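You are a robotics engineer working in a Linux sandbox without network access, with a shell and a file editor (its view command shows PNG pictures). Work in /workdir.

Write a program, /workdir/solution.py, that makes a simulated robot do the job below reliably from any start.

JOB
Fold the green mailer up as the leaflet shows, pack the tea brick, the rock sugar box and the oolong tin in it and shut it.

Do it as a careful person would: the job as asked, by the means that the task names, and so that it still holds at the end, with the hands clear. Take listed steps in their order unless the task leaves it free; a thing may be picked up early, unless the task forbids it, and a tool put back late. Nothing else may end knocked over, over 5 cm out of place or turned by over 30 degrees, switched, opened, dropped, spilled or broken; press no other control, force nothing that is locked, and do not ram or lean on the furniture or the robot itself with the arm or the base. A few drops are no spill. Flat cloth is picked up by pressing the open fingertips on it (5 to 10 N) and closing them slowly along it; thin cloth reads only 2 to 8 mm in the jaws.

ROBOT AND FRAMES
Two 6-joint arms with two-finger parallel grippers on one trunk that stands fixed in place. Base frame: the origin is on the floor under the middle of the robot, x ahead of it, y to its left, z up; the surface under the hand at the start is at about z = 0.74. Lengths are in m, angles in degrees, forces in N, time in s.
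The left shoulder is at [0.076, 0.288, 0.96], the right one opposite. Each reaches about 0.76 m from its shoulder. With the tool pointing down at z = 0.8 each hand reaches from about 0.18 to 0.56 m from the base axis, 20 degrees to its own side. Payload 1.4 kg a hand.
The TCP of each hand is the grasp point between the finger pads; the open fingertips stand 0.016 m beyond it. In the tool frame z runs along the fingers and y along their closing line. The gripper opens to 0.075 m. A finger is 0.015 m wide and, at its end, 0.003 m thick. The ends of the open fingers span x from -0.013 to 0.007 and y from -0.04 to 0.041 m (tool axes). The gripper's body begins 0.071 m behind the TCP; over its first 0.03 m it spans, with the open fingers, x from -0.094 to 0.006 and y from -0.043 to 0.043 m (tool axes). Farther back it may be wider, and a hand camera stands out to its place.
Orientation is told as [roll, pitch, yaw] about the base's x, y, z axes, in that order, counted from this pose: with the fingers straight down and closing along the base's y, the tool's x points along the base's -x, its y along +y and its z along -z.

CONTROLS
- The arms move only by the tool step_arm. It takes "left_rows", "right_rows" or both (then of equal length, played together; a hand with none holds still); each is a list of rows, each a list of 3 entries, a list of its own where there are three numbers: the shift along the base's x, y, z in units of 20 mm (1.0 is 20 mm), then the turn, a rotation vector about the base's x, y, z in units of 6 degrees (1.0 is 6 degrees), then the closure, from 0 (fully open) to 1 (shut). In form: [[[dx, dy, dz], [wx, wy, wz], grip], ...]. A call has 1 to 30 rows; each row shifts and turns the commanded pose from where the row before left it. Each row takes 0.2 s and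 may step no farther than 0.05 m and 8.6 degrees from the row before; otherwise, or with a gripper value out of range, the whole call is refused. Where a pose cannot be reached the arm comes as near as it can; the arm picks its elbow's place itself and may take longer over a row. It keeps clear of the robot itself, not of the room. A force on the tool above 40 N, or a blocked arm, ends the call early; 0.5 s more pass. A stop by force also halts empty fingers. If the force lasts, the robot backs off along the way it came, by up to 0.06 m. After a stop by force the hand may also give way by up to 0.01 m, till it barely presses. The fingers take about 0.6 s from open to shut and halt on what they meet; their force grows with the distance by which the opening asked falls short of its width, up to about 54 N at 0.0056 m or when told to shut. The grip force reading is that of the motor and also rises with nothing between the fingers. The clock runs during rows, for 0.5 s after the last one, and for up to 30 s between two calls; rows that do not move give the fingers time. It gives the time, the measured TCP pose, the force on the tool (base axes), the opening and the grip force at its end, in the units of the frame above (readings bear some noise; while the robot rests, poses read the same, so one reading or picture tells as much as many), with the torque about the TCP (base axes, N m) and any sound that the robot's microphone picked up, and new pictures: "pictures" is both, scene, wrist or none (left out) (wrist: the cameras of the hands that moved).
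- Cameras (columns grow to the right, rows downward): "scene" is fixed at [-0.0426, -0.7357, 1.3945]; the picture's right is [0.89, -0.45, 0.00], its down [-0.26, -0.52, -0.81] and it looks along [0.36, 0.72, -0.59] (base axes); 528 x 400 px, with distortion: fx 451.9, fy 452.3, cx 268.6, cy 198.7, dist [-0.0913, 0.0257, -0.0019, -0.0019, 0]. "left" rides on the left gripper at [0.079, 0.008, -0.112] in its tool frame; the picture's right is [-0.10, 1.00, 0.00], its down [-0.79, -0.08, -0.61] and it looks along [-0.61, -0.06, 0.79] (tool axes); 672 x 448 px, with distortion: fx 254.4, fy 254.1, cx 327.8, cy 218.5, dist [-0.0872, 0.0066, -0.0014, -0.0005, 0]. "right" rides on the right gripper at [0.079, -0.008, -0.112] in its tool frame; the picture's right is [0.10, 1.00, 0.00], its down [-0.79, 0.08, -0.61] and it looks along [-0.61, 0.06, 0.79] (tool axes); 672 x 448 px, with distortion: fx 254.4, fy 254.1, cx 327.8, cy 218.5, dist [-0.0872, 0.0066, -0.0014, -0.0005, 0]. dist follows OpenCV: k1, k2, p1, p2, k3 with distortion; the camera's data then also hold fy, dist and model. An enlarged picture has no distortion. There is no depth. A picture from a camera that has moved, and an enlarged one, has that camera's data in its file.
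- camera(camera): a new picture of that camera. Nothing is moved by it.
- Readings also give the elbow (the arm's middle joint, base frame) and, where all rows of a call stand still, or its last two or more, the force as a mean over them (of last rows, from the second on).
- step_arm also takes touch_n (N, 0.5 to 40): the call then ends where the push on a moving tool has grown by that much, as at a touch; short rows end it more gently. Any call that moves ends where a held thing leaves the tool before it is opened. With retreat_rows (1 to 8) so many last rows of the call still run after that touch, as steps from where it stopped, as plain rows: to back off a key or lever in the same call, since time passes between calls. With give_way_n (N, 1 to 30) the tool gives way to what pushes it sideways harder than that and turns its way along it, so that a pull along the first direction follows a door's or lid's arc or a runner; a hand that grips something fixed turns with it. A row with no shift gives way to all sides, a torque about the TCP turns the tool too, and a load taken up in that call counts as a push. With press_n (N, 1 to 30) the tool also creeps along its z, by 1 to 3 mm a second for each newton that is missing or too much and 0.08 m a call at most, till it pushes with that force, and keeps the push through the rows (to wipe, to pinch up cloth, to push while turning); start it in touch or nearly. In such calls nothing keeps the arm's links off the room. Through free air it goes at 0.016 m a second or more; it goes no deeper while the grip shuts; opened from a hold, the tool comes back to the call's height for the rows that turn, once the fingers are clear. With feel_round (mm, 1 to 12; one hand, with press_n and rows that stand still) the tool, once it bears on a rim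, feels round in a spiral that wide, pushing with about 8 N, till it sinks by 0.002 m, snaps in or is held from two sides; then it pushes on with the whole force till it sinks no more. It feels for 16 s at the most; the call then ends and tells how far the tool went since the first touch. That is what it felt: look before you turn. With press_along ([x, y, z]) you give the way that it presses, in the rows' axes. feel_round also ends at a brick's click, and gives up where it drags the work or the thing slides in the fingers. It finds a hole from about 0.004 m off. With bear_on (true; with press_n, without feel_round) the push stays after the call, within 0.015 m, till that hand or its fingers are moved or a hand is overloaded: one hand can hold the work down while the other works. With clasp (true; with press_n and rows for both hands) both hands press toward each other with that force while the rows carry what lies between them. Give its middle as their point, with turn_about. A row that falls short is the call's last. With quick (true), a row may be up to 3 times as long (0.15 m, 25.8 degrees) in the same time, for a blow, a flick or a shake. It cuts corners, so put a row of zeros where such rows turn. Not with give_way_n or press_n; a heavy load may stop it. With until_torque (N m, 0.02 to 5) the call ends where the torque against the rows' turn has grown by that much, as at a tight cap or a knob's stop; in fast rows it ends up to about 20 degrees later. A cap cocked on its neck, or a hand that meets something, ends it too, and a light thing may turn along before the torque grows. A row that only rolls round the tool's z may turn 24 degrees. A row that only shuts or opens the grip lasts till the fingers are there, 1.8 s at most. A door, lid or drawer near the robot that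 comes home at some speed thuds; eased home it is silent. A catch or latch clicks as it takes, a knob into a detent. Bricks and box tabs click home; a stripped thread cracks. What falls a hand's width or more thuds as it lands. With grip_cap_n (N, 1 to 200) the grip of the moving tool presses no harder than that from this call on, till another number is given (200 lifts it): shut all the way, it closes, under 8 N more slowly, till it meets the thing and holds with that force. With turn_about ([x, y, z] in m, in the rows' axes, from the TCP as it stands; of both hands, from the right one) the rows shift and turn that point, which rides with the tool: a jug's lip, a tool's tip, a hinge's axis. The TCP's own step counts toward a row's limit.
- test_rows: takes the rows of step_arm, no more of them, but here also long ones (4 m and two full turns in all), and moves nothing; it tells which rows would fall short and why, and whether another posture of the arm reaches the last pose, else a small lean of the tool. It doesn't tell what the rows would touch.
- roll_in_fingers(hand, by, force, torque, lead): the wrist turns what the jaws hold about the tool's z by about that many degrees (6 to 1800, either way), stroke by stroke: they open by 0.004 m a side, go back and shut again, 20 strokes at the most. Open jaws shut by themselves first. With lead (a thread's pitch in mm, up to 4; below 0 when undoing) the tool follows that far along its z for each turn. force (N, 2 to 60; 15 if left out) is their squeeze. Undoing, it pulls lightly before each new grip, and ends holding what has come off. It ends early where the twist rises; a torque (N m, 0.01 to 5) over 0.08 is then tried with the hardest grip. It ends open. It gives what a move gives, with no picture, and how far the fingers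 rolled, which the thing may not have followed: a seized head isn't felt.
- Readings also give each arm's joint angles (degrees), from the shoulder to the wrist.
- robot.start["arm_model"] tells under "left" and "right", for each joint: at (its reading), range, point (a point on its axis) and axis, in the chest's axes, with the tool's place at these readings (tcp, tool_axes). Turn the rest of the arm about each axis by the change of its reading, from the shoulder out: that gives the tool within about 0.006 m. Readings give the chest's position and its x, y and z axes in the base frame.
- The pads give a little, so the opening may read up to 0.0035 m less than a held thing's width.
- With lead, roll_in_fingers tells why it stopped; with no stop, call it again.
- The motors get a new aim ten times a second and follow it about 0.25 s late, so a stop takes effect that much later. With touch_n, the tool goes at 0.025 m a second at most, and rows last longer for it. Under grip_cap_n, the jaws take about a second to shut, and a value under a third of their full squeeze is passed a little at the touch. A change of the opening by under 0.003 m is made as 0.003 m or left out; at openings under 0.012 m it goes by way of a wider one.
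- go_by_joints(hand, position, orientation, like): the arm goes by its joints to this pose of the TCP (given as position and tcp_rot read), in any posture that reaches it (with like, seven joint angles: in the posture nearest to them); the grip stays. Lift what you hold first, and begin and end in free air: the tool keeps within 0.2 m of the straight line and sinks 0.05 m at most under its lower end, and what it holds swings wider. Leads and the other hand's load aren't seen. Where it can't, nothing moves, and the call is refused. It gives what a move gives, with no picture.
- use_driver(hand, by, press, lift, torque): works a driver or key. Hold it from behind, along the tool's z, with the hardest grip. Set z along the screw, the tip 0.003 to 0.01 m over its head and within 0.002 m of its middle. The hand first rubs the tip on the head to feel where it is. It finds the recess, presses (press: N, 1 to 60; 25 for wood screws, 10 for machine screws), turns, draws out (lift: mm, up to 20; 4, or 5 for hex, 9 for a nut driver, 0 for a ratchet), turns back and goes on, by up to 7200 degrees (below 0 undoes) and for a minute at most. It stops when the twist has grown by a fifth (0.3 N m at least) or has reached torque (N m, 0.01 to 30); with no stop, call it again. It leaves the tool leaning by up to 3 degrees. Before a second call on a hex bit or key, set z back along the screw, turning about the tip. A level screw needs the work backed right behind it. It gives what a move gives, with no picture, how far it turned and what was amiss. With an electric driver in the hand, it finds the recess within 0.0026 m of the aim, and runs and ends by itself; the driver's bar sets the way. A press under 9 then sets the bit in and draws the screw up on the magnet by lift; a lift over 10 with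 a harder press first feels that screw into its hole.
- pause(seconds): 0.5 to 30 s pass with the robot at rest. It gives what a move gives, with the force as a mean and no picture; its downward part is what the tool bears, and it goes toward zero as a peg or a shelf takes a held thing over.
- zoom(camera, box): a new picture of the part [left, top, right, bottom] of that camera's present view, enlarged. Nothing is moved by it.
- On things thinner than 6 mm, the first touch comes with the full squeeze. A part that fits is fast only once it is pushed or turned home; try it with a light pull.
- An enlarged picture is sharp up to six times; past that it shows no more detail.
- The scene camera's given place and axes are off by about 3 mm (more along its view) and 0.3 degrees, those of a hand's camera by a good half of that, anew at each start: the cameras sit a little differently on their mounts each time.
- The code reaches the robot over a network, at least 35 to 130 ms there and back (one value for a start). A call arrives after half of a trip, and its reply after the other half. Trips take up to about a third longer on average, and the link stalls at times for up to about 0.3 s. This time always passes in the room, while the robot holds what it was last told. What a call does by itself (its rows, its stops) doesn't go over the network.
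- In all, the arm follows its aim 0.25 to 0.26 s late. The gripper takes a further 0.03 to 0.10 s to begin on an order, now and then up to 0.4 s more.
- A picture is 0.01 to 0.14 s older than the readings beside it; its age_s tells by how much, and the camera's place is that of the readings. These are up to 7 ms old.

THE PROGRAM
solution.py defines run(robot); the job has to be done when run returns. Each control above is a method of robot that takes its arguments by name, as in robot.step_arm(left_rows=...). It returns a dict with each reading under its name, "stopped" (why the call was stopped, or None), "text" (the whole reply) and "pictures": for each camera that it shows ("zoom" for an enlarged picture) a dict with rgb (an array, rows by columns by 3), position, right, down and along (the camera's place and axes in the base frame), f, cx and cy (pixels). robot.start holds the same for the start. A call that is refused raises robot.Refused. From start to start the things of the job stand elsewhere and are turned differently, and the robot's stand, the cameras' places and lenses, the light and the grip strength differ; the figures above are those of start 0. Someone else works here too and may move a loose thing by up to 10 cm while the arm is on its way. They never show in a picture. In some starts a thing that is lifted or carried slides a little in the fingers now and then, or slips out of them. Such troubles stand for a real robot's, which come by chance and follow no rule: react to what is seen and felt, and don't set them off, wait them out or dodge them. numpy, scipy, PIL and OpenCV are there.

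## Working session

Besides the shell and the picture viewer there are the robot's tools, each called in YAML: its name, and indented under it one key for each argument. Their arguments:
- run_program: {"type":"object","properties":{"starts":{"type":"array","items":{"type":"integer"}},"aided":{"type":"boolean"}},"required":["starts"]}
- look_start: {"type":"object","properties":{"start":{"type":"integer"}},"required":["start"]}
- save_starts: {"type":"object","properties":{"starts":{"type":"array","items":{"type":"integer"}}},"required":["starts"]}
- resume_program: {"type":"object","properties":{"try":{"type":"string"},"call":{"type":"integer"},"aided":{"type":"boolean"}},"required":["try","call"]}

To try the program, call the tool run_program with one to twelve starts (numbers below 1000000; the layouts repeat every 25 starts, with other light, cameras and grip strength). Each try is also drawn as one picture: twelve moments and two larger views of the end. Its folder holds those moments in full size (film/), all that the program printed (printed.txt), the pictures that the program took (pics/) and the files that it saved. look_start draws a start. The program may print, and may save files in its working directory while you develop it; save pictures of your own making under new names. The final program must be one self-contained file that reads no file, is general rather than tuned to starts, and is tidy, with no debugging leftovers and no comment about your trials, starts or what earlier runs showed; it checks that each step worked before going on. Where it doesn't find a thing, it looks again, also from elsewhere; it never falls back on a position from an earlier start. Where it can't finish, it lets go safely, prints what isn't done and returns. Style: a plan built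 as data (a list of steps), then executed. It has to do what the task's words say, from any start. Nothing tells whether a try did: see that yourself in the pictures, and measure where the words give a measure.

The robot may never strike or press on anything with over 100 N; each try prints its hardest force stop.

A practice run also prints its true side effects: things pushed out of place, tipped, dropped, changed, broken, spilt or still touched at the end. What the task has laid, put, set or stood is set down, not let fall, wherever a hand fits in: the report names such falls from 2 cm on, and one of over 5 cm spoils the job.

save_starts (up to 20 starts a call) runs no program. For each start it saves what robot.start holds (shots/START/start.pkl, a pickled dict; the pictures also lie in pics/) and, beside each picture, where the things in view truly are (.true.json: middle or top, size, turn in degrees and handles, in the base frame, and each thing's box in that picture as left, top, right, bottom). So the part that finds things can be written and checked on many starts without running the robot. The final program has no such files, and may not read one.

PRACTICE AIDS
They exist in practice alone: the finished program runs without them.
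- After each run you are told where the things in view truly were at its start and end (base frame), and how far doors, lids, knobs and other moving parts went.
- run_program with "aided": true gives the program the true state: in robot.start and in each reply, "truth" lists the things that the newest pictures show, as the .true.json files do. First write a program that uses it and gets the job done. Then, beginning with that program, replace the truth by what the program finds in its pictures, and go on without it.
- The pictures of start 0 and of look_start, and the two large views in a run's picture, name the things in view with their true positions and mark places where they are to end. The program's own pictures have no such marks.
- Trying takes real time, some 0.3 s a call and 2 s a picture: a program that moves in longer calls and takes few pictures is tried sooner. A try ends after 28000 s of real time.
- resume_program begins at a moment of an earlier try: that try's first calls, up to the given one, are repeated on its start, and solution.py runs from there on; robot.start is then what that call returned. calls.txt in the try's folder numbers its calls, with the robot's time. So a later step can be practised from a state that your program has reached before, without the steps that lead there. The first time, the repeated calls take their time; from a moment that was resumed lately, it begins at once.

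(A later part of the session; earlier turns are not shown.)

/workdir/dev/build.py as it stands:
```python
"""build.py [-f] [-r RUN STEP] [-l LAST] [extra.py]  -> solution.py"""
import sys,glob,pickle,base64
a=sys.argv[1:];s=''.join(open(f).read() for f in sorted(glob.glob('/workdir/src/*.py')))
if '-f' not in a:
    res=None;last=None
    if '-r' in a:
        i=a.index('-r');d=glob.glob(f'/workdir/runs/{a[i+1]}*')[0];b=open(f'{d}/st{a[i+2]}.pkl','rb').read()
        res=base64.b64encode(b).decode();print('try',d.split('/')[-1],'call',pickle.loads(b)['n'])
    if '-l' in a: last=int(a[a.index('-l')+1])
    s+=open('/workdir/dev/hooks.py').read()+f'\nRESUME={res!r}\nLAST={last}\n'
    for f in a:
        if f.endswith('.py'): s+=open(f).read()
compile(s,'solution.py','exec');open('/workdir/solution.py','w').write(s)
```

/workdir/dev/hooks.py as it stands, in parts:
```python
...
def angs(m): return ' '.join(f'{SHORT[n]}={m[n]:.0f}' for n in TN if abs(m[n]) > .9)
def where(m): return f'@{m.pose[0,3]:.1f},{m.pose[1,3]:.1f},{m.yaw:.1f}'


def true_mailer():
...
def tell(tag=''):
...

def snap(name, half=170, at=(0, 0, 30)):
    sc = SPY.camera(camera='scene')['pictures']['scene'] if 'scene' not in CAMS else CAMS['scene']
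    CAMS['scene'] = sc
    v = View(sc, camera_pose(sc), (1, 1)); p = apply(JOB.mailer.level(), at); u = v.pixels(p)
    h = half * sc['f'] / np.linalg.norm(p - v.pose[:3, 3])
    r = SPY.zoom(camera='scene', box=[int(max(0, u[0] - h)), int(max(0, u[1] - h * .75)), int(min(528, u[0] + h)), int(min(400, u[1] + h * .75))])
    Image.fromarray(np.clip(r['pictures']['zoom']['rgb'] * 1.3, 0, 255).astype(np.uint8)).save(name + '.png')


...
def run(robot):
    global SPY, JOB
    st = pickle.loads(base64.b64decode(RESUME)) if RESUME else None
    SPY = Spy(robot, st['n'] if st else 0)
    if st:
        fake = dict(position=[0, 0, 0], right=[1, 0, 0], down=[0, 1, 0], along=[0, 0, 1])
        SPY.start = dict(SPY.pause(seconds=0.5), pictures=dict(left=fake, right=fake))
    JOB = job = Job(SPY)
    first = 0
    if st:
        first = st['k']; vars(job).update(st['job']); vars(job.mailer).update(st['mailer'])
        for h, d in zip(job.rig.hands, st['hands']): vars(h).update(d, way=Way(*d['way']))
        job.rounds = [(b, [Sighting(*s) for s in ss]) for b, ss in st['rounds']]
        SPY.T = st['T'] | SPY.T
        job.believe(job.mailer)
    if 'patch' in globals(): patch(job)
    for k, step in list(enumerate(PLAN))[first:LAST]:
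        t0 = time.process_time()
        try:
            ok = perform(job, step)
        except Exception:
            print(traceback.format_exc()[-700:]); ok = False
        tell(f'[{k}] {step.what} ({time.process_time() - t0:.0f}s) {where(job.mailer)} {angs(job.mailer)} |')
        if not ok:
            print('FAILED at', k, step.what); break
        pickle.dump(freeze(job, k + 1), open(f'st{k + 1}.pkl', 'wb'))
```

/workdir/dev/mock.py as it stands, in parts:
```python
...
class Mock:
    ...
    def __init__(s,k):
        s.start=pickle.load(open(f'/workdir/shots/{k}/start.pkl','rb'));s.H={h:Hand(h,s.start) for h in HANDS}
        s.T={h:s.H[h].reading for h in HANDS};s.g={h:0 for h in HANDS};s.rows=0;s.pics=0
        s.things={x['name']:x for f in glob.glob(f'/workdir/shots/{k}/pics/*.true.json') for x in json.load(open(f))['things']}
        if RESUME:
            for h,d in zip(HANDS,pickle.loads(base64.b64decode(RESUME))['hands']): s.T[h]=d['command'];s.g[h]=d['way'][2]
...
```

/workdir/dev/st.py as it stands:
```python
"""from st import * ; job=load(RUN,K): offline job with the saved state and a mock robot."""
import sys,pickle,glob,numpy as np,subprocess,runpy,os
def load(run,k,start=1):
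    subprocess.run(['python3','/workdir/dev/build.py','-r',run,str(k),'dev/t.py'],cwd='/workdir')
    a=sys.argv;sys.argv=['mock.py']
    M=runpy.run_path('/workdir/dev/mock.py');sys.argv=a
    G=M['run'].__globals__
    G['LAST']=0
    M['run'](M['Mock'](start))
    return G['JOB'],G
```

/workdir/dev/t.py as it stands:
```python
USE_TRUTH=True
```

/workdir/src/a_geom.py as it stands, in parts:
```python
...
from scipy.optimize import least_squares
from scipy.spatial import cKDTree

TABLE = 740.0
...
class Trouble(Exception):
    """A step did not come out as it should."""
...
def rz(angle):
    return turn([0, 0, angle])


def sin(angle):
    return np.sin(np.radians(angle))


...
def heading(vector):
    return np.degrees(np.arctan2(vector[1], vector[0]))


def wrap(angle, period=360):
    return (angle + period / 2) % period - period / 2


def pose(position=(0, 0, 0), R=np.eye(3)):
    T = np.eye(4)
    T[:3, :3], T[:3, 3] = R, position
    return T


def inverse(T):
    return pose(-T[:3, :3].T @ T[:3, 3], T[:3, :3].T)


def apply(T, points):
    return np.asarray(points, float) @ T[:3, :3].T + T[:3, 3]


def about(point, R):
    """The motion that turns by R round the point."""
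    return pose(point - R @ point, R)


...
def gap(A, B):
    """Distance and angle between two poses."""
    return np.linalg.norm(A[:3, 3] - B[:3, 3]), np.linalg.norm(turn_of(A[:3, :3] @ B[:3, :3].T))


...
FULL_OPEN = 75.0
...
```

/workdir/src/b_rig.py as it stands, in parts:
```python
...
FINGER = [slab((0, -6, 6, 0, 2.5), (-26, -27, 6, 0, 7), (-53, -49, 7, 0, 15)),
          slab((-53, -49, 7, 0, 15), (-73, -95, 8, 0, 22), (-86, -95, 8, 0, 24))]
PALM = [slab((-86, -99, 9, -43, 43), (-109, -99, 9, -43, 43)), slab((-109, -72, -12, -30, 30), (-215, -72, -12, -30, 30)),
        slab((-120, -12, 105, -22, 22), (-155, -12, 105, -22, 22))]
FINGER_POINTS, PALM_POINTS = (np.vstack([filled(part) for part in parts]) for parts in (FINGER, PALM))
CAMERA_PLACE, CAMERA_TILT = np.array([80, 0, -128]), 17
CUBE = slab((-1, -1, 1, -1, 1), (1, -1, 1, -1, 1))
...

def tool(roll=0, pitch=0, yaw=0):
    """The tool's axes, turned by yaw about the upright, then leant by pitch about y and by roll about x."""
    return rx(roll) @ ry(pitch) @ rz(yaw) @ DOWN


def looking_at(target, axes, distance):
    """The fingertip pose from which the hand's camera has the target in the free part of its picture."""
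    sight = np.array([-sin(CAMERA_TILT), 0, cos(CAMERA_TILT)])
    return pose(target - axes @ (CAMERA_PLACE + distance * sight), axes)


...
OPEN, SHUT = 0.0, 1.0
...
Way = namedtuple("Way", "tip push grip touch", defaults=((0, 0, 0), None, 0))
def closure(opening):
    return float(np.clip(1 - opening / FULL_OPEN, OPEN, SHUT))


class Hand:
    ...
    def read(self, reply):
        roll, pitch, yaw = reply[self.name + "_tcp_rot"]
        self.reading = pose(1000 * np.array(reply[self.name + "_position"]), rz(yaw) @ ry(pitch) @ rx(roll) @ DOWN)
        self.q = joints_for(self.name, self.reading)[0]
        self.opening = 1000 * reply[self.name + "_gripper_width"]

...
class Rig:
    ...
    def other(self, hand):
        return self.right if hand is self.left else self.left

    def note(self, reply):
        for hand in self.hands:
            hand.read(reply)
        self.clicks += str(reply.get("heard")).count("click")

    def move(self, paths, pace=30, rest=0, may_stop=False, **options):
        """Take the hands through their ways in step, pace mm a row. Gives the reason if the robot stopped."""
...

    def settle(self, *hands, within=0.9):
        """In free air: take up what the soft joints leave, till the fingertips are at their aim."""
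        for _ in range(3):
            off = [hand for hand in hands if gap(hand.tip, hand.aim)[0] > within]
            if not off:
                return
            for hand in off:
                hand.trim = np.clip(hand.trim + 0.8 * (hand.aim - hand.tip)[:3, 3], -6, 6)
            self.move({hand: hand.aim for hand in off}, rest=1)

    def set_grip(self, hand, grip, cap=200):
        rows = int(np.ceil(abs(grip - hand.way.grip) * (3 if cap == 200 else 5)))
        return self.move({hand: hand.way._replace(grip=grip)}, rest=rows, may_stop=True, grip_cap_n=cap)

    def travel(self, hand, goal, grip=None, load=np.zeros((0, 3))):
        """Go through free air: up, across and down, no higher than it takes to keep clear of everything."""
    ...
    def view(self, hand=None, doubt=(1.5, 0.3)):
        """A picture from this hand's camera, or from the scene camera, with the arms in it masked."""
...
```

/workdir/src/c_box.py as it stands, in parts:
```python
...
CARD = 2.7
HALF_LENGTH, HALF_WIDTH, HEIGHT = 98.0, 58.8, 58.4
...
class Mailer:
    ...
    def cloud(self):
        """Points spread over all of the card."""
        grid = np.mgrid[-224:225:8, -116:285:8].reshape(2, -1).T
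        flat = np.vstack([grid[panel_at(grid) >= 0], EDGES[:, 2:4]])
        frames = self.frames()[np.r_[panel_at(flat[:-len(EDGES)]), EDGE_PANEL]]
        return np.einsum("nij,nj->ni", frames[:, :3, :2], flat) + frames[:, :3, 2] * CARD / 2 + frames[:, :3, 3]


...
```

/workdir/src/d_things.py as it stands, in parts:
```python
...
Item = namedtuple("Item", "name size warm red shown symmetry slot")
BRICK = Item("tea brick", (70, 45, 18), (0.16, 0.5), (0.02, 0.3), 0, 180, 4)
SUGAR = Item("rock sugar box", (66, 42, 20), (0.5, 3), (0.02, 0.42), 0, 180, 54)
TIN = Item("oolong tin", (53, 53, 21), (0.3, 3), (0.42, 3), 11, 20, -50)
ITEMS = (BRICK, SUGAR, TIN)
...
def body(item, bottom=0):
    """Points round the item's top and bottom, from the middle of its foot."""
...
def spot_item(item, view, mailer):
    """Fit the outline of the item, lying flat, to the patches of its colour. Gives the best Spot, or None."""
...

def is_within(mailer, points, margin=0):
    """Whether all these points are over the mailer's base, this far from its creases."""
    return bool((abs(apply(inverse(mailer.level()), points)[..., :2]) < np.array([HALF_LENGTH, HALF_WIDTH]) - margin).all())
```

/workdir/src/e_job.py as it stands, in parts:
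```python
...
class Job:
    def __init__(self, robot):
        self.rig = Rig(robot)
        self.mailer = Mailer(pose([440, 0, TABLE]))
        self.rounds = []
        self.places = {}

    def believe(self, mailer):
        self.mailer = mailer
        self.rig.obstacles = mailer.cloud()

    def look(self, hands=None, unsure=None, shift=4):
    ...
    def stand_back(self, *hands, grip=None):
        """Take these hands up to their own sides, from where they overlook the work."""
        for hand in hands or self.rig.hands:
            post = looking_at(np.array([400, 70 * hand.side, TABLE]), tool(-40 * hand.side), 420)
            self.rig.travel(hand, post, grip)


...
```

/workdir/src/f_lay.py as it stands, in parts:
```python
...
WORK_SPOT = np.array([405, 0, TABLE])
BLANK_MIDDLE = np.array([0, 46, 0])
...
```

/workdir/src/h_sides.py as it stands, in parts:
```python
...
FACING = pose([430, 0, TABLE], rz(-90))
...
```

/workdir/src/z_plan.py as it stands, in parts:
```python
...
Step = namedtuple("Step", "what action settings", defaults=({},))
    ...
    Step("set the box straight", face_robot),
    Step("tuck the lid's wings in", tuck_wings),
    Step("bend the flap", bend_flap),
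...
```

View /workdir/view/a.png

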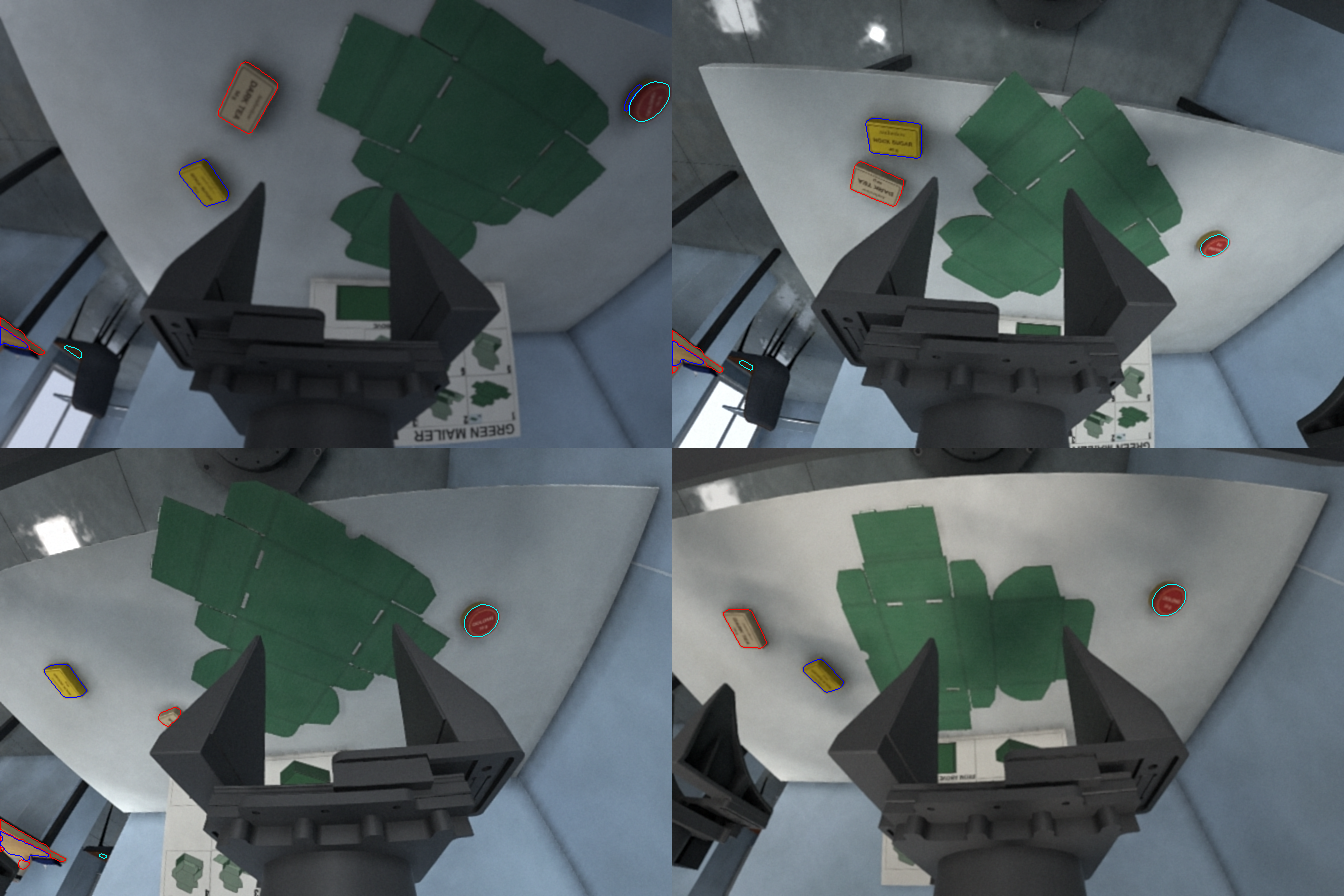

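```bash
cd /workdir && python3 - <<'E'
s=open('src/a_geom.py').read()
s=s.replace("from scipy.spatial import cKDTree","from scipy.spatial import ConvexHull, cKDTree")
s=s.replace('''CAMERA_PLACE, CAMERA_TILT''','''FACES = [ConvexHull(part).equations for part in FINGER + PALM]
CAMERA_PLACE, CAMERA_TILT''',1)
s=s.replace('''def tool(roll=0''','''def margin(tip, opening, points):
    """How far the nearest of these points is outside the gripper, at least."""
    palm = apply(inverse(tip), points)
    jaw = np.c_[palm[:, 0], abs(palm[:, 1]) - opening / 2, palm[:, 2]]
    return min((local @ faces[:, :3].T + faces[:, 3]).max(1).min() for local, faces in zip([jaw, jaw, palm, palm, palm], FACES))


def tool(roll=0''',1)
open('src/a_geom.py','w').write(s)

s=open('src/d_things.py').read()
s=s.replace('0, 180, 4)','0, 180, 5)').replace('0, 180, 54)','0, 180, 51.5)').replace('11, 20, -50)','11, 15, -46.5)')
s=s.replace('''def is_within(mailer, points, margin=0):
    """Whether all these points are over the mailer's base, this far from its creases."""
    return bool((abs(apply(inverse(mailer.level()), points)[..., :2]) < np.array([HALF_LENGTH, HALF_WIDTH]) - margin).all())''','''def is_within(mailer, points, rim=0):
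    """Whether all these points are over the mailer's base, this far from its creases."""
    return bool((abs(apply(inverse(mailer.level()), points)[..., :2]) < np.array([HALF_LENGTH, HALF_WIDTH]) - rim).all())''')
open('src/d_things.py','w').write(s)

s=open('src/e_job.py').read()
s=s.replace('''        self.places = {}

    def believe(self, mailer):
        self.mailer = mailer
        self.rig.obstacles = mailer.cloud()
''','''        self.places, self.last_places = {}, {}

    def believe(self, mailer):
        self.mailer = mailer
        self.rig.obstacles = self.things()

    def things(self, without=None):
        """Points all over the mailer and the items."""
        return np.vstack([self.mailer.cloud()] + [apply(self.places[item.name], body(item) * [share, share, 1])
                                                  for item in ITEMS if item.name in self.places and item is not without
                                                  for share in (1, 0.7, 0.35)])

    def put(self, item, place):
        """Note where the item lies; None if that isn't known."""
        self.places.pop(item.name, None)
        if place is not None:
            self.places[item.name] = self.last_places[item.name] = place
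        self.believe(self.mailer)

    def notice(self, view, items=ITEMS):
        """Note the places of those items that the view shows, and give them."""
        spots = {item: spot_item(item, view, self.mailer) for item in items}
        for item, spot in spots.items():
            if spot:
                self.put(item, spot.place)
        return [item for item in items if spots[item]]
''')
open('src/e_job.py','w').write(s)
E
cat > src/e_things.py <<'E'
# ---------------------------------------------------------------- handling the items

ITEM_GRIP = 9
HOVER = pose([0, 0, 75])
REACH_LIMIT = np.array([645, 570])     # the leaflet and the wall stand beyond
LOOKOUTS = [(x, y * side) for x, y in ((440, 310), (340, 430), (570, 400), (560, 110), (300, 110)) for side in (-1, 1)]
Hold = namedtuple("Hold", "merit hand width pick drop goal")


def overlook(job, point, distance=320):
    """A view from above of this point of the table, from the hand on its side."""
    rig = job.rig
    hand = rig.left if point[1] > 25 else rig.right
    job.stand_back(rig.other(hand))
    for pitch, yaw in ((0, 90), (0, 0), (-15, 0), (-30, 0), (-45, 0), (-60, 0)):
        tip = looking_at(np.array([*point[:2], TABLE]), tool(0, pitch, -yaw * hand.side), distance)
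        inside = (hand.points(tip, FULL_OPEN)[:, :2] < REACH_LIMIT).all()
        if inside and hand.room(tip) > 6 and margin(tip, FULL_OPEN, rig.obstacles) > 7:
            rig.travel(hand, tip, OPEN)
            break
    return rig.view(hand)


def find_item(job, item):
    """Look for the item where it was last, then from ever farther places."""
    targets = LOOKOUTS + [job.mailer.pose[:2, 3]]
    if item.name in job.last_places:
        last = job.last_places[item.name][:2, 3]
        targets = [last] + sorted(targets, key=lambda target: np.linalg.norm(target - last))
    job.put(item, None)
    if not any(item in job.notice(overlook(job, target)) for target in targets):
        raise Trouble(f"the {item.name} isn't to be seen")


def holds(item):
    """Fingertip poses on the item, from the middle of its foot, each with the width between the jaws and a cost."""
    for yaw, lean, tilt in product((0, 90, 180, 270), (0, -15, -31, -42, 14), (0, -9, 9)):
        width, axes = item.size[1 - yaw % 180 // 90], rz(yaw) @ tool(tilt, lean)
        if width < FULL_OPEN - 8:
            height = 12 + 4 * abs(sin(lean)) + width / 2 * abs(sin(tilt)) / 2
            yield pose(axes @ [3, 0, 7] + [0, 0, height], axes), width, abs(lean + 8) / 12 + abs(tilt) / 2 + width / 12


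def choose_hold(job, item, goals):
    """The best way for one hand to take the item from its place to one of the goals, the earlier the better."""
    things, place, best = job.things(without=item), job.places[item.name], None

    def ease(hand, tip, opening, near):
        room = min(hand.room(tip), hand.room(HOVER @ tip))
        if room < 5:
            return -np.inf
        beyond = (apply(tip, PALM_POINTS)[:, :2] - np.maximum(REACH_LIMIT, tip[:2, 3])).max()
        free = min(margin(tip, opening, near), margin(pose([0, 0, 40]) @ tip, opening, near), 8 - beyond / 3)
        return min(room, 20) / 3 + 2 * min(free, 8) if free > 1.5 else -np.inf

    def around(where):
        return things[np.argsort(np.linalg.norm(things - where[:3, 3] - [0, 0, 50], axis=1))[:1500]]

    at_place, at_goals = around(place), [around(goal) for goal in goals]
    for hand, (hold, width, cost) in product(job.rig.hands, holds(item)):
        picks = [place @ pose(R=rz(yaw)) @ hold for yaw in range(0, 360, max(item.symmetry, 30))]
        picks = [(ease(hand, pick, min(width + 22, FULL_OPEN), at_place), pick) for pick in picks if pick[1, 3] * hand.side > -120]
        pick_ease, pick = max(picks, key=lambda choice: choice[0], default=(-np.inf, None))
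        for k, goal in enumerate(goals):
            bound = pick_ease - cost - k / 2
            if bound + 23 > (best.merit if best else -np.inf) and goal[1, 3] * hand.side > -70:
                value = bound + ease(hand, goal @ hold, width + 6, at_goals[k])
                if value > (best.merit if best else -np.inf):
                    best = Hold(value, hand, width, pick, goal @ hold, goal)
    return best


def hover_over(job, item, goals):
    """Bring a hand over the item, and aim anew till its camera shows the item where it was expected."""
    rig = job.rig
    for _ in range(5):
        if item.name not in job.places:
            find_item(job, item)
        hold, expected = choose_hold(job, item, goals), job.places[item.name]
        if not hold:
            return None
        job.stand_back(rig.other(hold.hand))
        rig.travel(hold.hand, HOVER @ hold.pick, OPEN)
        rig.settle(hold.hand)
        if item not in job.notice(rig.view(hold.hand)):
            job.put(item, None)
            continue
        seen = job.places[item.name]
        twist = wrap(heading(seen[:, 0]) - heading(expected[:, 0]), item.symmetry) * (item.symmetry == 180)
        shift = (seen - expected)[:3, 3]
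        tell('hover %s %.1f' % (shift, twist))
        if np.linalg.norm(shift) < 9 and abs(twist) < 8:
            return hold._replace(pick=pose(shift) @ about(expected[:3, 3], rz(twist)) @ hold.pick)
    raise Trouble(f"the {item.name} doesn't stay in sight")


def pick_up(job, item, hold):
    rig, hand = job.rig, hold.hand
    rig.move({hand: Way(pose([0, 0, 24]) @ hold.pick, grip=closure(hold.width + 22))}, pace=25, rest=1)
    rig.settle(hand)
    rig.move({hand: hold.pick}, pace=8, rest=1)
    if (hand.tip - hand.aim)[2, 3] < 6:
        rig.set_grip(hand, SHUT, ITEM_GRIP)
    job.put(item, None)
    tell('gripped %.1f of %.0f %s' % (hand.opening, hold.width, (hand.tip - hand.aim)[:3, 3]))
    if not -6 < hand.opening - hold.width < 5:
        release(job, hold)
        raise Trouble(f"the {item.name} isn't in the jaws")


def release(job, hold):
    rig, hand = job.rig, hold.hand
    rig.move({hand: [hand.aim, Way(hand.aim, grip=closure(max(hand.opening, hold.width) + 7))]}, rest=3, may_stop=True)
    rig.move({hand: HOVER @ hand.aim}, pace=20, may_stop=True)


def lower(job, hand, tip):
    """Take the load down till something bears it."""
    job.rig.settle(hand)
    job.rig.move({hand: pose([0, 0, 24]) @ tip}, pace=15, rest=1)
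    job.rig.settle(hand)
    job.rig.move({hand: [tip, Way(tip, (0, 0, -3))]}, pace=7, rest=2)
    tell('down %s' % (hand.tip - hand.aim)[:3, 3])
    if (hand.tip - hand.aim)[2, 3] < -7:
        raise Trouble("nothing bears the load")


def carry(job, item, hold, aside=(0, 0, 0)):
    """Take the item low over the table to its goal. It comes down aside from it, and is then slid there."""
    rig, hand = job.rig, hold.hand
    load, landing = apply(inverse(hold.drop) @ hold.goal, body(item)), pose(aside) @ hold.drop

    def above(tip):
        return pose([0, 0, 78 if is_within(job.mailer, tip[:3, 3]) else 30]) @ tip

    pick_up(job, item, hold)
    try:
        rig.move({hand: above(hold.pick)}, pace=12)
        beside = pose([-25, hand.side * (HALF_LENGTH + 85) + (job.mailer.pose - landing)[1, 3], 30]) @ landing
        if is_within(job.mailer, landing[:3, 3]) and abs(hold.pick[1, 3]) > abs(beside[1, 3]) + 40:
            rig.travel(hand, beside, load=load)
        rig.travel(hand, above(landing), load=load)
        lower(job, hand, landing)
        rig.move({hand: [landing, hold.drop]}, pace=4, rest=1)
    except Trouble:
        if abs(rig.refresh(hand).opening - hold.width) < 6:
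            rig.travel(hand, above(hold.pick), load=load)
            lower(job, hand, hold.pick)
            release(job, hold)
        raise
    release(job, hold)
    job.put(item, hold.goal)


# ---------------------------------------------------------------- making room

def is_in_the_way(job, point):
    """Whether a thing there would meet the blank on its way to the work spot, or the hands at their work."""
    shift = WORK_SPOT - apply(job.mailer.pose, BLANK_MIDDLE)
    card = job.mailer.cloud()
    swept = min(np.linalg.norm(card + share * shift - point, axis=1).min() for share in np.linspace(0, 1, 6))
    return swept < 60 or np.linalg.norm(point - WORK_SPOT - [10, 0, 0]) < 335


def park(job, item):
    """Set the item down out of the way, on its side of the table, lying as it will in the box if that can be."""
    here = job.places[item.name][:3, 3]
    others = [place[:3, 3] for name, place in job.places.items() if name != item.name]
    points = [np.array([x, y * np.sign(here[1]), TABLE]) for x in (390, 425, 460, 495, 530, 565) for y in (375, 410, 445)]
    points = [point for point in points if not is_in_the_way(job, point * [1, 0.95, 1])
              and all(np.linalg.norm(point - other) > 92 for other in others)]
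    points.sort(key=lambda point: abs(point[1]) + abs(point[0] - 400) / 3)
    hold = hover_over(job, item, [pose(point, rz(yaw)) for yaw in (0, 45, 135, 90) for point in points[:3]])
    if not hold:
        raise Trouble(f"the {item.name} can't be set aside")
    carry(job, item, hold)


def make_room(job, attempt):
    job.notice(job.rig.view())
    for item in ITEMS:
        if item.name not in job.places:
            find_item(job, item)
    for item in sorted(ITEMS, key=lambda item: -abs(job.places[item.name][1, 3])):
        if is_in_the_way(job, job.places[item.name][:3, 3]):
            park(job, item)

E
cat > src/i_pack.py <<'E'
# ---------------------------------------------------------------- packing

LID_ROOM = np.array([15, 9])    # what the wings and the flap need along the walls


def pack(job, attempt, item):
    """Lay the item in its place in the row, and see that it leaves room for the lid's wings and flap."""
    for turn_no in range(4):
        level = job.mailer.level()
        slot = level @ pose([item.slot, 0, CARD], rz(90))
        hold = hover_over(job, item, [slot])
        if hold:
            carry(job, item, hold, aside=level[:3, 0] * 8 * round(item.slot / 50))
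            job.put(item, None)
            job.notice(overlook(job, level[:3, 3], 250))
        elif not is_within(job.mailer, job.places[item.name][:3, 3]):
            park(job, item)
        if item.name not in job.places:
            find_item(job, item)
        place = job.places[item.name]
        tell('seen %s' % apply(inverse(level), place[:3, 3]))
        if is_within(job.mailer, apply(place, body(item)), LID_ROOM) and (turn_no or abs((place - slot)[:3, 3] @ level[:3, 0]) < 8):
            return
    raise Trouble(f"the {item.name} doesn't lie well in the box")


E
python3 - <<'E'
s=open('/workdir/src/b_rig.py').read()
s=s.replace('''    def settle(self, *hands''','''    def refresh(self, hand):
        """The hand, with readings that are up to date."""
        self.note(self.robot.pause(seconds=0.5))
        return hand

    def settle(self, *hands''')
open('/workdir/src/b_rig.py','w').write(s)
s=open('/workdir/src/z_plan.py').read()
s=s.replace('''    Step("tuck the lid's wings in"''','''    *[Step(f"pack the {item.name}", pack, dict(item=item)) for item in ITEMS],
    Step("tuck the lid's wings in"''')
open('/workdir/src/z_plan.py','w').write(s)
s=open('/workdir/src/e_job.py').read()
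s=s.replace('''            self.rig.travel(hand, post, grip)
''','''            if grip is not None or max(gap(hand.aim, post)) > 1:
                self.rig.travel(hand, post, grip)
''')
open('/workdir/src/e_job.py','w').write(s)
s=open('/workdir/dev/hooks.py').read()
s=s.replace('''def snap(name''','''def titems(tag=''):
    if 'green mailer' not in SPY.T: return
    L = inverse(true_mailer().level())
    print('   items', tag, *[f"{it.name.split()[-1]}{apply(L, np.array(SPY.T[it.name]['centre']) * 1e3)}y{wrap(SPY.T[it.name]['yaw'] - true_mailer().yaw, 180):.0f}t{SPY.T[it.name].get('tilt')}"
                             for it in ITEMS if it.name in SPY.T and np.linalg.norm(apply(L, np.array(SPY.T[it.name]['centre']) * 1e3)) < 150])


def snap(name''',1)
s=s.replace('''        if not ok:
''','''        if 'pack' in step.what or 'flap' in step.what: titems()
        if not ok:
''')
open('/workdir/dev/hooks.py','w').write(s)
E
cat > /tmp/p1.py <<'E'
import sys; sys.path.insert(0,'/workdir/dev')
from st import *
import json,time
job,G=load('048',18); globals().update({k:v for k,v in G.items() if not k.startswith('__')})
job.mailer.pose=FACING.copy(); job.believe(job.mailer); print(angs(job.mailer))
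L=job.mailer.level()
def desc(T):
    R=T[:3,:3]; yaw=heading(-R[:,0]); M=rz(-yaw)@R
    return 'yaw%4.0f lean%4.0f tilt%3.0f'%(yaw,np.degrees(np.arcsin(R[2,0])),np.degrees(np.arcsin(R[2,1])))
for k in range(25):
    A={x['name']:x for f in glob.glob(f'/workdir/shots/{k}/pics/*.true.json') for x in json.load(open(f))['things']}
    job.places={}
    for it in ITEMS: job.put(it,pose([*(1e3*np.array(A[it.name]['centre'][:2])),TABLE],rz(A[it.name]['yaw'])))
    out=[];t0=time.time()
    for it in ITEMS:
        slot=L@pose([it.slot,0,CARD],rz(90)); p=job.places[it.name]
        near=np.linalg.norm(p[:3,3]-[415,0,740])<335
        h=choose_hold(job,it,[slot]) if not near else None
        out.append('%4.0f,%4.0f '%tuple(p[:2,3])+('near' if near else 'NONE' if not h else '%.0f %s %s w%d'%(h.merit,h.hand.name[0],desc(h.drop),h.width)).ljust(38))
        job.put(it,slot)
    print(k,*out,'%.1fs'%(time.time()-t0))
E
python3 /tmp/p1.py
```

```text
try 048_start1 call 438
fr=90 ba=90 li=-3 LFE=90 LBE=90 LW=90 LT=87 LI=92 RFE=90 RBE=90 RW=90 RT=93 RI=86 RG=1Traceback (most recent call last):
  File "/tmp/p1.py", line 18, in <module>
    h=choose_hold(job,it,[slot]) if not near else None
      ~~~~~~~~~~~^^^^^^^^^^^^^^^
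  File "/workdir/solution.py", line 990, in choose_hold
    picks = [(ease(hand, pick, min(width + 22, FULL_OPEN), at_place), pick) for pick in picks if pick[1, 3] * hand.side > -120]
              ~~~~^^^^^^^^^^^^^^^^^^^^^^^^^^^^^^^^^^^^^^^^^^^^^^^^^^
  File "/workdir/solution.py", line 981, in ease
    free = min(margin(tip, opening, near), margin(pose([0, 0, 40]) @ tip, opening, near), 8 - beyond / 3)
               ^^^^^^
NameError: name 'margin' is not defined
```

```bash
cd /workdir && grep -n "CAMERA_PLACE, \|^def tool\|^FACES" src/*.py; python3 - <<'E'
s=open('src/b_rig.py').read()
if 'FACES' not in open('src/a_geom.py').read():
    s=s.replace('''CAMERA_PLACE, CAMERA_TILT''','''FACES = [ConvexHull(part).equations for part in FINGER + PALM]
CAMERA_PLACE, CAMERA_TILT''',1)
s=s.replace('''def tool(roll=0''','''def margin(tip, opening, points):
    """How far the nearest of these points is outside the gripper, at least."""
    palm = apply(inverse(tip), points)
    jaw = np.c_[palm[:, 0], abs(palm[:, 1]) - opening / 2, palm[:, 2]]
    return min((local @ faces[:, :3].T + faces[:, 3]).max(1).min() for local, faces in zip([jaw, jaw, palm, palm, palm], FACES))


def tool(roll=0''',1)
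open('src/b_rig.py','w').write(s)
E
python3 /tmp/p1.py
```

```text
src/b_rig.py:19:CAMERA_PLACE, CAMERA_TILT = np.array([80, 0, -128]), 17
src/b_rig.py:27:def tool(roll=0, pitch=0, yaw=0):
try 048_start1 call 438
fr=90 ba=90 li=-3 LFE=90 LBE=90 LW=90 LT=87 LI=92 RFE=90 RBE=90 RW=90 RT=93 RI=86 RG=1
0  267,-202 near                                    354,-346 NONE                                    271, 373 36 l yaw -90 lean   0 tilt  0 w53      0.6s
1  369,-382 32 r yaw  -0 lean -31 tilt  0 w45       478,-285 near                                    355, 316 near                                   0.1s
2  568,-159 near                                    437,-325 near                                    417, 387 36 l yaw -90 lean   0 tilt  0 w53      0.5s
3  303,-259 near                                    617,-127 near                                    358, 308 near                                   0.0s
4  437,-287 near                                    363,-252 near                                    494, 299 near                                   0.0s
5  302,-269 near                                    480,-301 near                                    312, 277 near                                   0.0s
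6  388,-309 near                                    511,-383 NONE                                    313, 193 near                                   0.1s
7  432,-210 near                                    558,-197 near                                    446, 309 near                                   0.0s
8  487,-304 near                                    629,-330 NONE                                    509, 254 near                                   0.0s
9  253,-483 31 r yaw  -0 lean -31 tilt  0 w45       342,-539 NONE                                    388, 177 near                                   0.2s
10  427,-316 near                                    437,-512 NONE                                    579, 237 near                                   0.1s
11  416,-421 32 r yaw  -0 lean -31 tilt  0 w45       409,-306 near                                    494, 278 near                                   0.1s
12  296,-271 near                                    453,-312 near                                    360, 334 36 l yaw -90 lean   0 tilt  0 w53      0.6s
13  294,-229 near                                    522,-408 NONE                                    327, 201 near                                   0.1s
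14  394,-370 32 r yaw  -0 lean -31 tilt  0 w45       568,-237 near                                    360, 180 near                                   0.1s
15  340,-262 near                                    603,-291 NONE                                    339, 242 near                                   0.1s
16  260,-452 32 r yaw  -0 lean -31 tilt  0 w45       539,-464 NONE                                    409, 247 near                                   0.2s
17  320,-328 32 r yaw  -0 lean -31 tilt  0 w45       447,-344 NONE                                    413, 443 36 l yaw -90 lean   0 tilt  0 w53      0.7s
18  461,-232 near                                    353,-258 near                                    487, 450 36 l yaw -90 lean   0 tilt  0 w53      0.5s
19  388,-351 32 r yaw  -0 lean -31 tilt  0 w45       477,-402 NONE                                    354, 263 near                                   0.2s
20  554,-354 32 r yaw  -0 lean -31 tilt  0 w45       374,-383 NONE                                    314, 211 near                                   0.2s
21  368,-311 near                                    500,-269 near                                    342, 217 near                                   0.0s
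22  331,-412 32 r yaw  -0 lean -31 tilt  0 w45       460,-351 NONE                                    333, 331 36 l yaw -90 lean   0 tilt  0 w53      0.7s
23  528,-390 32 r yaw  -0 lean -31 tilt  0 w45       425,-316 near                                    487, 207 near                                   0.0s
24  636,-333 NONE                                    321,-464 NONE                                    360, 150 near                                   0.1s
```

```bash
cd /workdir && cat > /tmp/p2.py <<'E'
exec(open('/tmp/p1.py').read().split('for k in range(25)')[0])
job.places={}
job.put(BRICK,L@pose([5,0,CARD],rz(90)))
print(job.mailer['back'],job.mailer['front'])
for it,hand in ((SUGAR,job.rig.right),(TIN,job.rig.left)):
  slot=L@pose([it.slot,0,CARD],rz(90));th=job.things()
  for hold,w,c in holds(it):
    t=slot@hold
    m=[min(margin(pose([0,0,z])@t,w+6,th),margin(pose([0,-8*np.sign(it.slot),z])@t,w,th)) for z in (0,40)]
    if hand.room(t)>0 and min(m)>-3: print(it.name,desc(t),w,np.round(m,1),'%.0f'%hand.room(t))
E
python3 /tmp/p2.py
```

```text
try 048_start1 call 438
fr=90 ba=90 li=-3 LFE=90 LBE=90 LW=90 LT=87 LI=92 RFE=90 RBE=90 RW=90 RT=93 RI=86 RG=1
90.4 90.0
rock sugar box yaw   5 lean -31 tilt -9 42 [-0.9  6.1] 56
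rock sugar box yaw   8 lean -41 tilt -9 42 [-1.4  5.5] 46
rock sugar box yaw  90 lean   0 tilt  0 66 [0.3 2.4] 32
rock sugar box yaw  90 lean   0 tilt -9 66 [-1.2 14.5] 47
rock sugar box yaw  90 lean -15 tilt  0 66 [0.  1.8] 51
rock sugar box yaw  92 lean -15 tilt -9 66 [-2.  13.4] 63
rock sugar box yaw  90 lean  14 tilt  0 66 [-0.8  1. ] 14
oolong tin yaw  -5 lean -31 tilt  9 53 [-1.1  5.7] 56
oolong tin yaw  -8 lean -41 tilt  9 53 [-1.9  5.1] 46
oolong tin yaw -90 lean   0 tilt  0 53 [5.9 8. ] 31
oolong tin yaw -90 lean   0 tilt  9 53 [ 3.9 20.6] 46
oolong tin yaw -90 lean -15 tilt  0 53 [4.4 7.7] 50
oolong tin yaw -92 lean -15 tilt  9 53 [ 3.3 19.4] 64
oolong tin yaw -90 lean -31 tilt  0 53 [-0.7  7.1] 60
oolong tin yaw -90 lean  14 tilt  0 53 [5.  6.7] 12
oolong tin yaw -88 lean  14 tilt  9 53 [-1.1 15.8] 25
```

```bash
cd /workdir && cat > /tmp/p2.py <<'E'
exec(open('/tmp/p1.py').read().split('for k in range(25)')[0])
job.places={}
job.put(BRICK,L@pose([5,0,CARD],rz(90)))
for it,hand in ((BRICK,job.rig.right),(SUGAR,job.rig.right),(TIN,job.rig.left)):
 th=job.things(without=it);th=th[th[:,2]>745]
 for Y in (0,-6):
  slot=L@pose([it.slot,Y,CARD],rz(90))
  for yaw,lean,tilt in product((0,90,180,270),(0,-15,-25,-31,-42),(-14,-9,-4,0,4,9,14)):
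    w=it.size[1-yaw%180//90];axes=rz(yaw)@tool(tilt,lean)
    t=slot@pose(axes@[3,0,7]+[0,0,12+4*abs(sin(lean))+w/4*abs(sin(tilt))],axes)
    a=8*round(it.slot/50)
    m=[margin(pose([0,0,z])@t,w+6,th) for z in (0,20,50)]+[min(margin(pose([0,-a,z])@t,w,th) for z in (0,20,50))]
    if hand.room(t)>0 and min(m)>(3 if it is SUGAR else 7) and w<68: print(it.name,Y,desc(t),w,np.round(m,1),'%.0f'%hand.room(t))
E
python3 /tmp/p2.py
```

```text
try 048_start1 call 438
fr=90 ba=90 li=-3 LFE=90 LBE=90 LW=90 LT=87 LI=92 RFE=90 RBE=90 RW=90 RT=93 RI=86 RG=1
tea brick 0 yaw   8 lean -30 tilt-14 45 [10.3 14.3 15.7 10.3] 46
tea brick 0 yaw   5 lean -31 tilt -9 45 [12.6 14.7 15.9 12.6] 53
tea brick 0 yaw   2 lean -31 tilt -4 45 [14.1 14.7 16.2 14.1] 56
tea brick 0 yaw  -0 lean -31 tilt  0 45 [15.3 15.4 16.4 15.3] 56
tea brick 0 yaw  -2 lean -31 tilt  4 45 [14.  14.6 16.2 14. ] 56
tea brick 0 yaw  -5 lean -31 tilt  9 45 [12.6 14.7 15.8 12.6] 56
tea brick 0 yaw  -8 lean -30 tilt 14 45 [10.3 14.6 15.7 10.3] 56
tea brick -6 yaw   6 lean -24 tilt-14 45 [ 9.8 10.5 12.   9.8] 38
tea brick -6 yaw   4 lean -25 tilt -9 45 [ 9.5 10.6 11.9  9.5] 46
tea brick -6 yaw   2 lean -25 tilt -4 45 [10.2 10.5 11.9 10.2] 53
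tea brick -6 yaw  -0 lean -25 tilt  0 45 [10.3 12.3 12.2 10.3] 59
tea brick -6 yaw  -2 lean -25 tilt  4 45 [10.2 10.6 12.1 10.2] 60
tea brick -6 yaw  -4 lean -25 tilt  9 45 [ 9.7 10.6 12.1  9.7] 60
tea brick -6 yaw  -6 lean -24 tilt 14 45 [ 9.6 10.3 11.8  9.6] 60
tea brick -6 yaw   5 lean -31 tilt -9 45 [ 8.4 18.9 20.9  8.5] 54
tea brick -6 yaw   2 lean -31 tilt -4 45 [10.5 19.7 20.9 10.6] 54
tea brick -6 yaw  -0 lean -31 tilt  0 45 [12.3 20.2 21.5 12.3] 54
tea brick -6 yaw  -2 lean -31 tilt  4 45 [10.5 19.8 20.9 10.6] 54
tea brick -6 yaw  -5 lean -31 tilt  9 45 [ 8.5 18.9 20.7  8.5] 54
rock sugar box 0 yaw  90 lean   0 tilt -4 66 [3.8 6.8 8.3 6.6] 39
oolong tin 0 yaw -90 lean   0 tilt  4 53 [ 9.9 13.  14.5 12.7] 38
oolong tin 0 yaw -91 lean -15 tilt  4 53 [ 8.3 12.1 13.6 10.8] 57
oolong tin -6 yaw -90 lean   0 tilt  0 53 [ 8.3 12.5 13.8 11.1] 33
```

```bash
cd /workdir && python3 - <<'E'
s=open('src/e_things.py').read()
s=s.replace("(0, -15, -31, -42, 14), (0, -9, 9))","(0, -15, -31, -42, 14), (0, -4, 4))")
s=s.replace("height = 12 + 4 * abs(sin(lean)) + width / 2 * abs(sin(tilt)) / 2","height = 12 + 4 * abs(sin(lean)) + abs(tilt) / 4")
s=s.replace("abs(lean + 8) / 12 + abs(tilt) / 2 + width / 12","abs(lean + 8) / 12 + abs(tilt) / 3 + width / 8")
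s=s.replace('''    things, place, best = job.things(without=item), job.places[item.name], None
''','''    things, place, best = job.things(without=item), job.places[item.name], None
    things = things[things[:, 2] > TABLE + 2 * CARD]
''')
s=s.replace("axis=1))[:1500]]","axis=1))[:1200]]")
s=s.replace('''        return things[np.argsort(np.linalg.norm(things - where[:3, 3] - [0, 0, 50], axis=1))[:1200]]''','''        return things[np.linalg.norm(things - where[:3, 3], axis=1) < 230]''')
s=s.replace("max(hand.opening, hold.width) + 7","max(hand.opening, hold.width) + 6")
open('src/e_things.py','w').write(s)
s=open('src/b_rig.py').read()
s=s.replace('''    return min((local @ faces[:, :3].T + faces[:, 3]).max(1).min() for local, faces in zip([jaw, jaw, palm, palm, palm], FACES))''','''    return min((local @ faces[:, :3].T + faces[:, 3]).max(1).min(initial=99)
               for local, faces in zip([jaw, jaw, palm, palm, palm], FACES))''')
s=s.replace("FACES = [ConvexHull(part).equations for part in FINGER + PALM]","FACES = [np.unique(ConvexHull(part).equations.round(6), axis=0) for part in FINGER + PALM]")
open('src/b_rig.py','w').write(s)
E
python3 /tmp/p1.py; python3 dev/build.py -r 048 18 -l 21 dev/t.py
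```

```text
try 048_start1 call 438
fr=90 ba=90 li=-3 LFE=90 LBE=90 LW=90 LT=87 LI=92 RFE=90 RBE=90 RW=90 RT=93 RI=86 RG=1
0  267,-202 near                                    354,-346 27 r yaw  90 lean   0 tilt -4 w66       271, 373 37 l yaw -91 lean -15 tilt  4 w53      0.2s
1  369,-382 38 r yaw  -0 lean -31 tilt  0 w45       478,-285 near                                    355, 316 near                                   0.0s
2  568,-159 near                                    437,-325 near                                    417, 387 37 l yaw -91 lean -15 tilt  4 w53      0.2s
3  303,-259 near                                    617,-127 near                                    358, 308 near                                   0.0s
4  437,-287 near                                    363,-252 near                                    494, 299 near                                   0.0s
5  302,-269 near                                    480,-301 near                                    312, 277 near                                   0.0s
6  388,-309 near                                    511,-383 24 r yaw  91 lean -15 tilt -4 w66       313, 193 near                                   0.1s
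7  432,-210 near                                    558,-197 near                                    446, 309 near                                   0.0s
8  487,-304 near                                    629,-330 NONE                                    509, 254 near                                   0.0s
9  253,-483 37 r yaw  -0 lean -31 tilt  0 w45       342,-539 27 r yaw  90 lean   0 tilt -4 w66       388, 177 near                                   0.1s
10  427,-316 near                                    437,-512 27 r yaw  90 lean   0 tilt -4 w66       579, 237 near                                   0.1s
11  416,-421 38 r yaw  -0 lean -31 tilt  0 w45       409,-306 near                                    494, 278 near                                   0.0s
12  296,-271 near                                    453,-312 near                                    360, 334 37 l yaw -91 lean -15 tilt  4 w53      0.2s
13  294,-229 near                                    522,-408 24 r yaw  91 lean -15 tilt -4 w66       327, 201 near                                   0.1s
14  394,-370 38 r yaw  -0 lean -31 tilt  0 w45       568,-237 near                                    360, 180 near                                   0.0s
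15  340,-262 near                                    603,-291 NONE                                    339, 242 near                                   0.0s
16  260,-452 38 r yaw  -0 lean -31 tilt  0 w45       539,-464 23 r yaw  91 lean -15 tilt -4 w66       409, 247 near                                   0.1s
17  320,-328 38 r yaw  -0 lean -31 tilt  0 w45       447,-344 27 r yaw  90 lean   0 tilt -4 w66       413, 443 37 l yaw -91 lean -15 tilt  4 w53      0.3s
18  461,-232 near                                    353,-258 near                                    487, 450 37 l yaw -91 lean -15 tilt  4 w53      0.2s
19  388,-351 38 r yaw  -0 lean -31 tilt  0 w45       477,-402 27 r yaw  90 lean   0 tilt -4 w66       354, 263 near                                   0.1s
20  554,-354 38 r yaw  -0 lean -31 tilt  0 w45       374,-383 27 r yaw  90 lean   0 tilt -4 w66       314, 211 near                                   0.1s
21  368,-311 near                                    500,-269 near                                    342, 217 near                                   0.0s
22  331,-412 38 r yaw  -0 lean -31 tilt  0 w45       460,-351 27 r yaw  90 lean   0 tilt -4 w66       333, 331 37 l yaw -91 lean -15 tilt  4 w53      0.3s
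23  528,-390 38 r yaw  -0 lean -31 tilt  0 w45       425,-316 near                                    487, 207 near                                   0.0s
24  636,-333 NONE                                    321,-464 27 r yaw  90 lean   0 tilt -4 w66       360, 150 near                                   0.1s
try 048_start1 call 438
```

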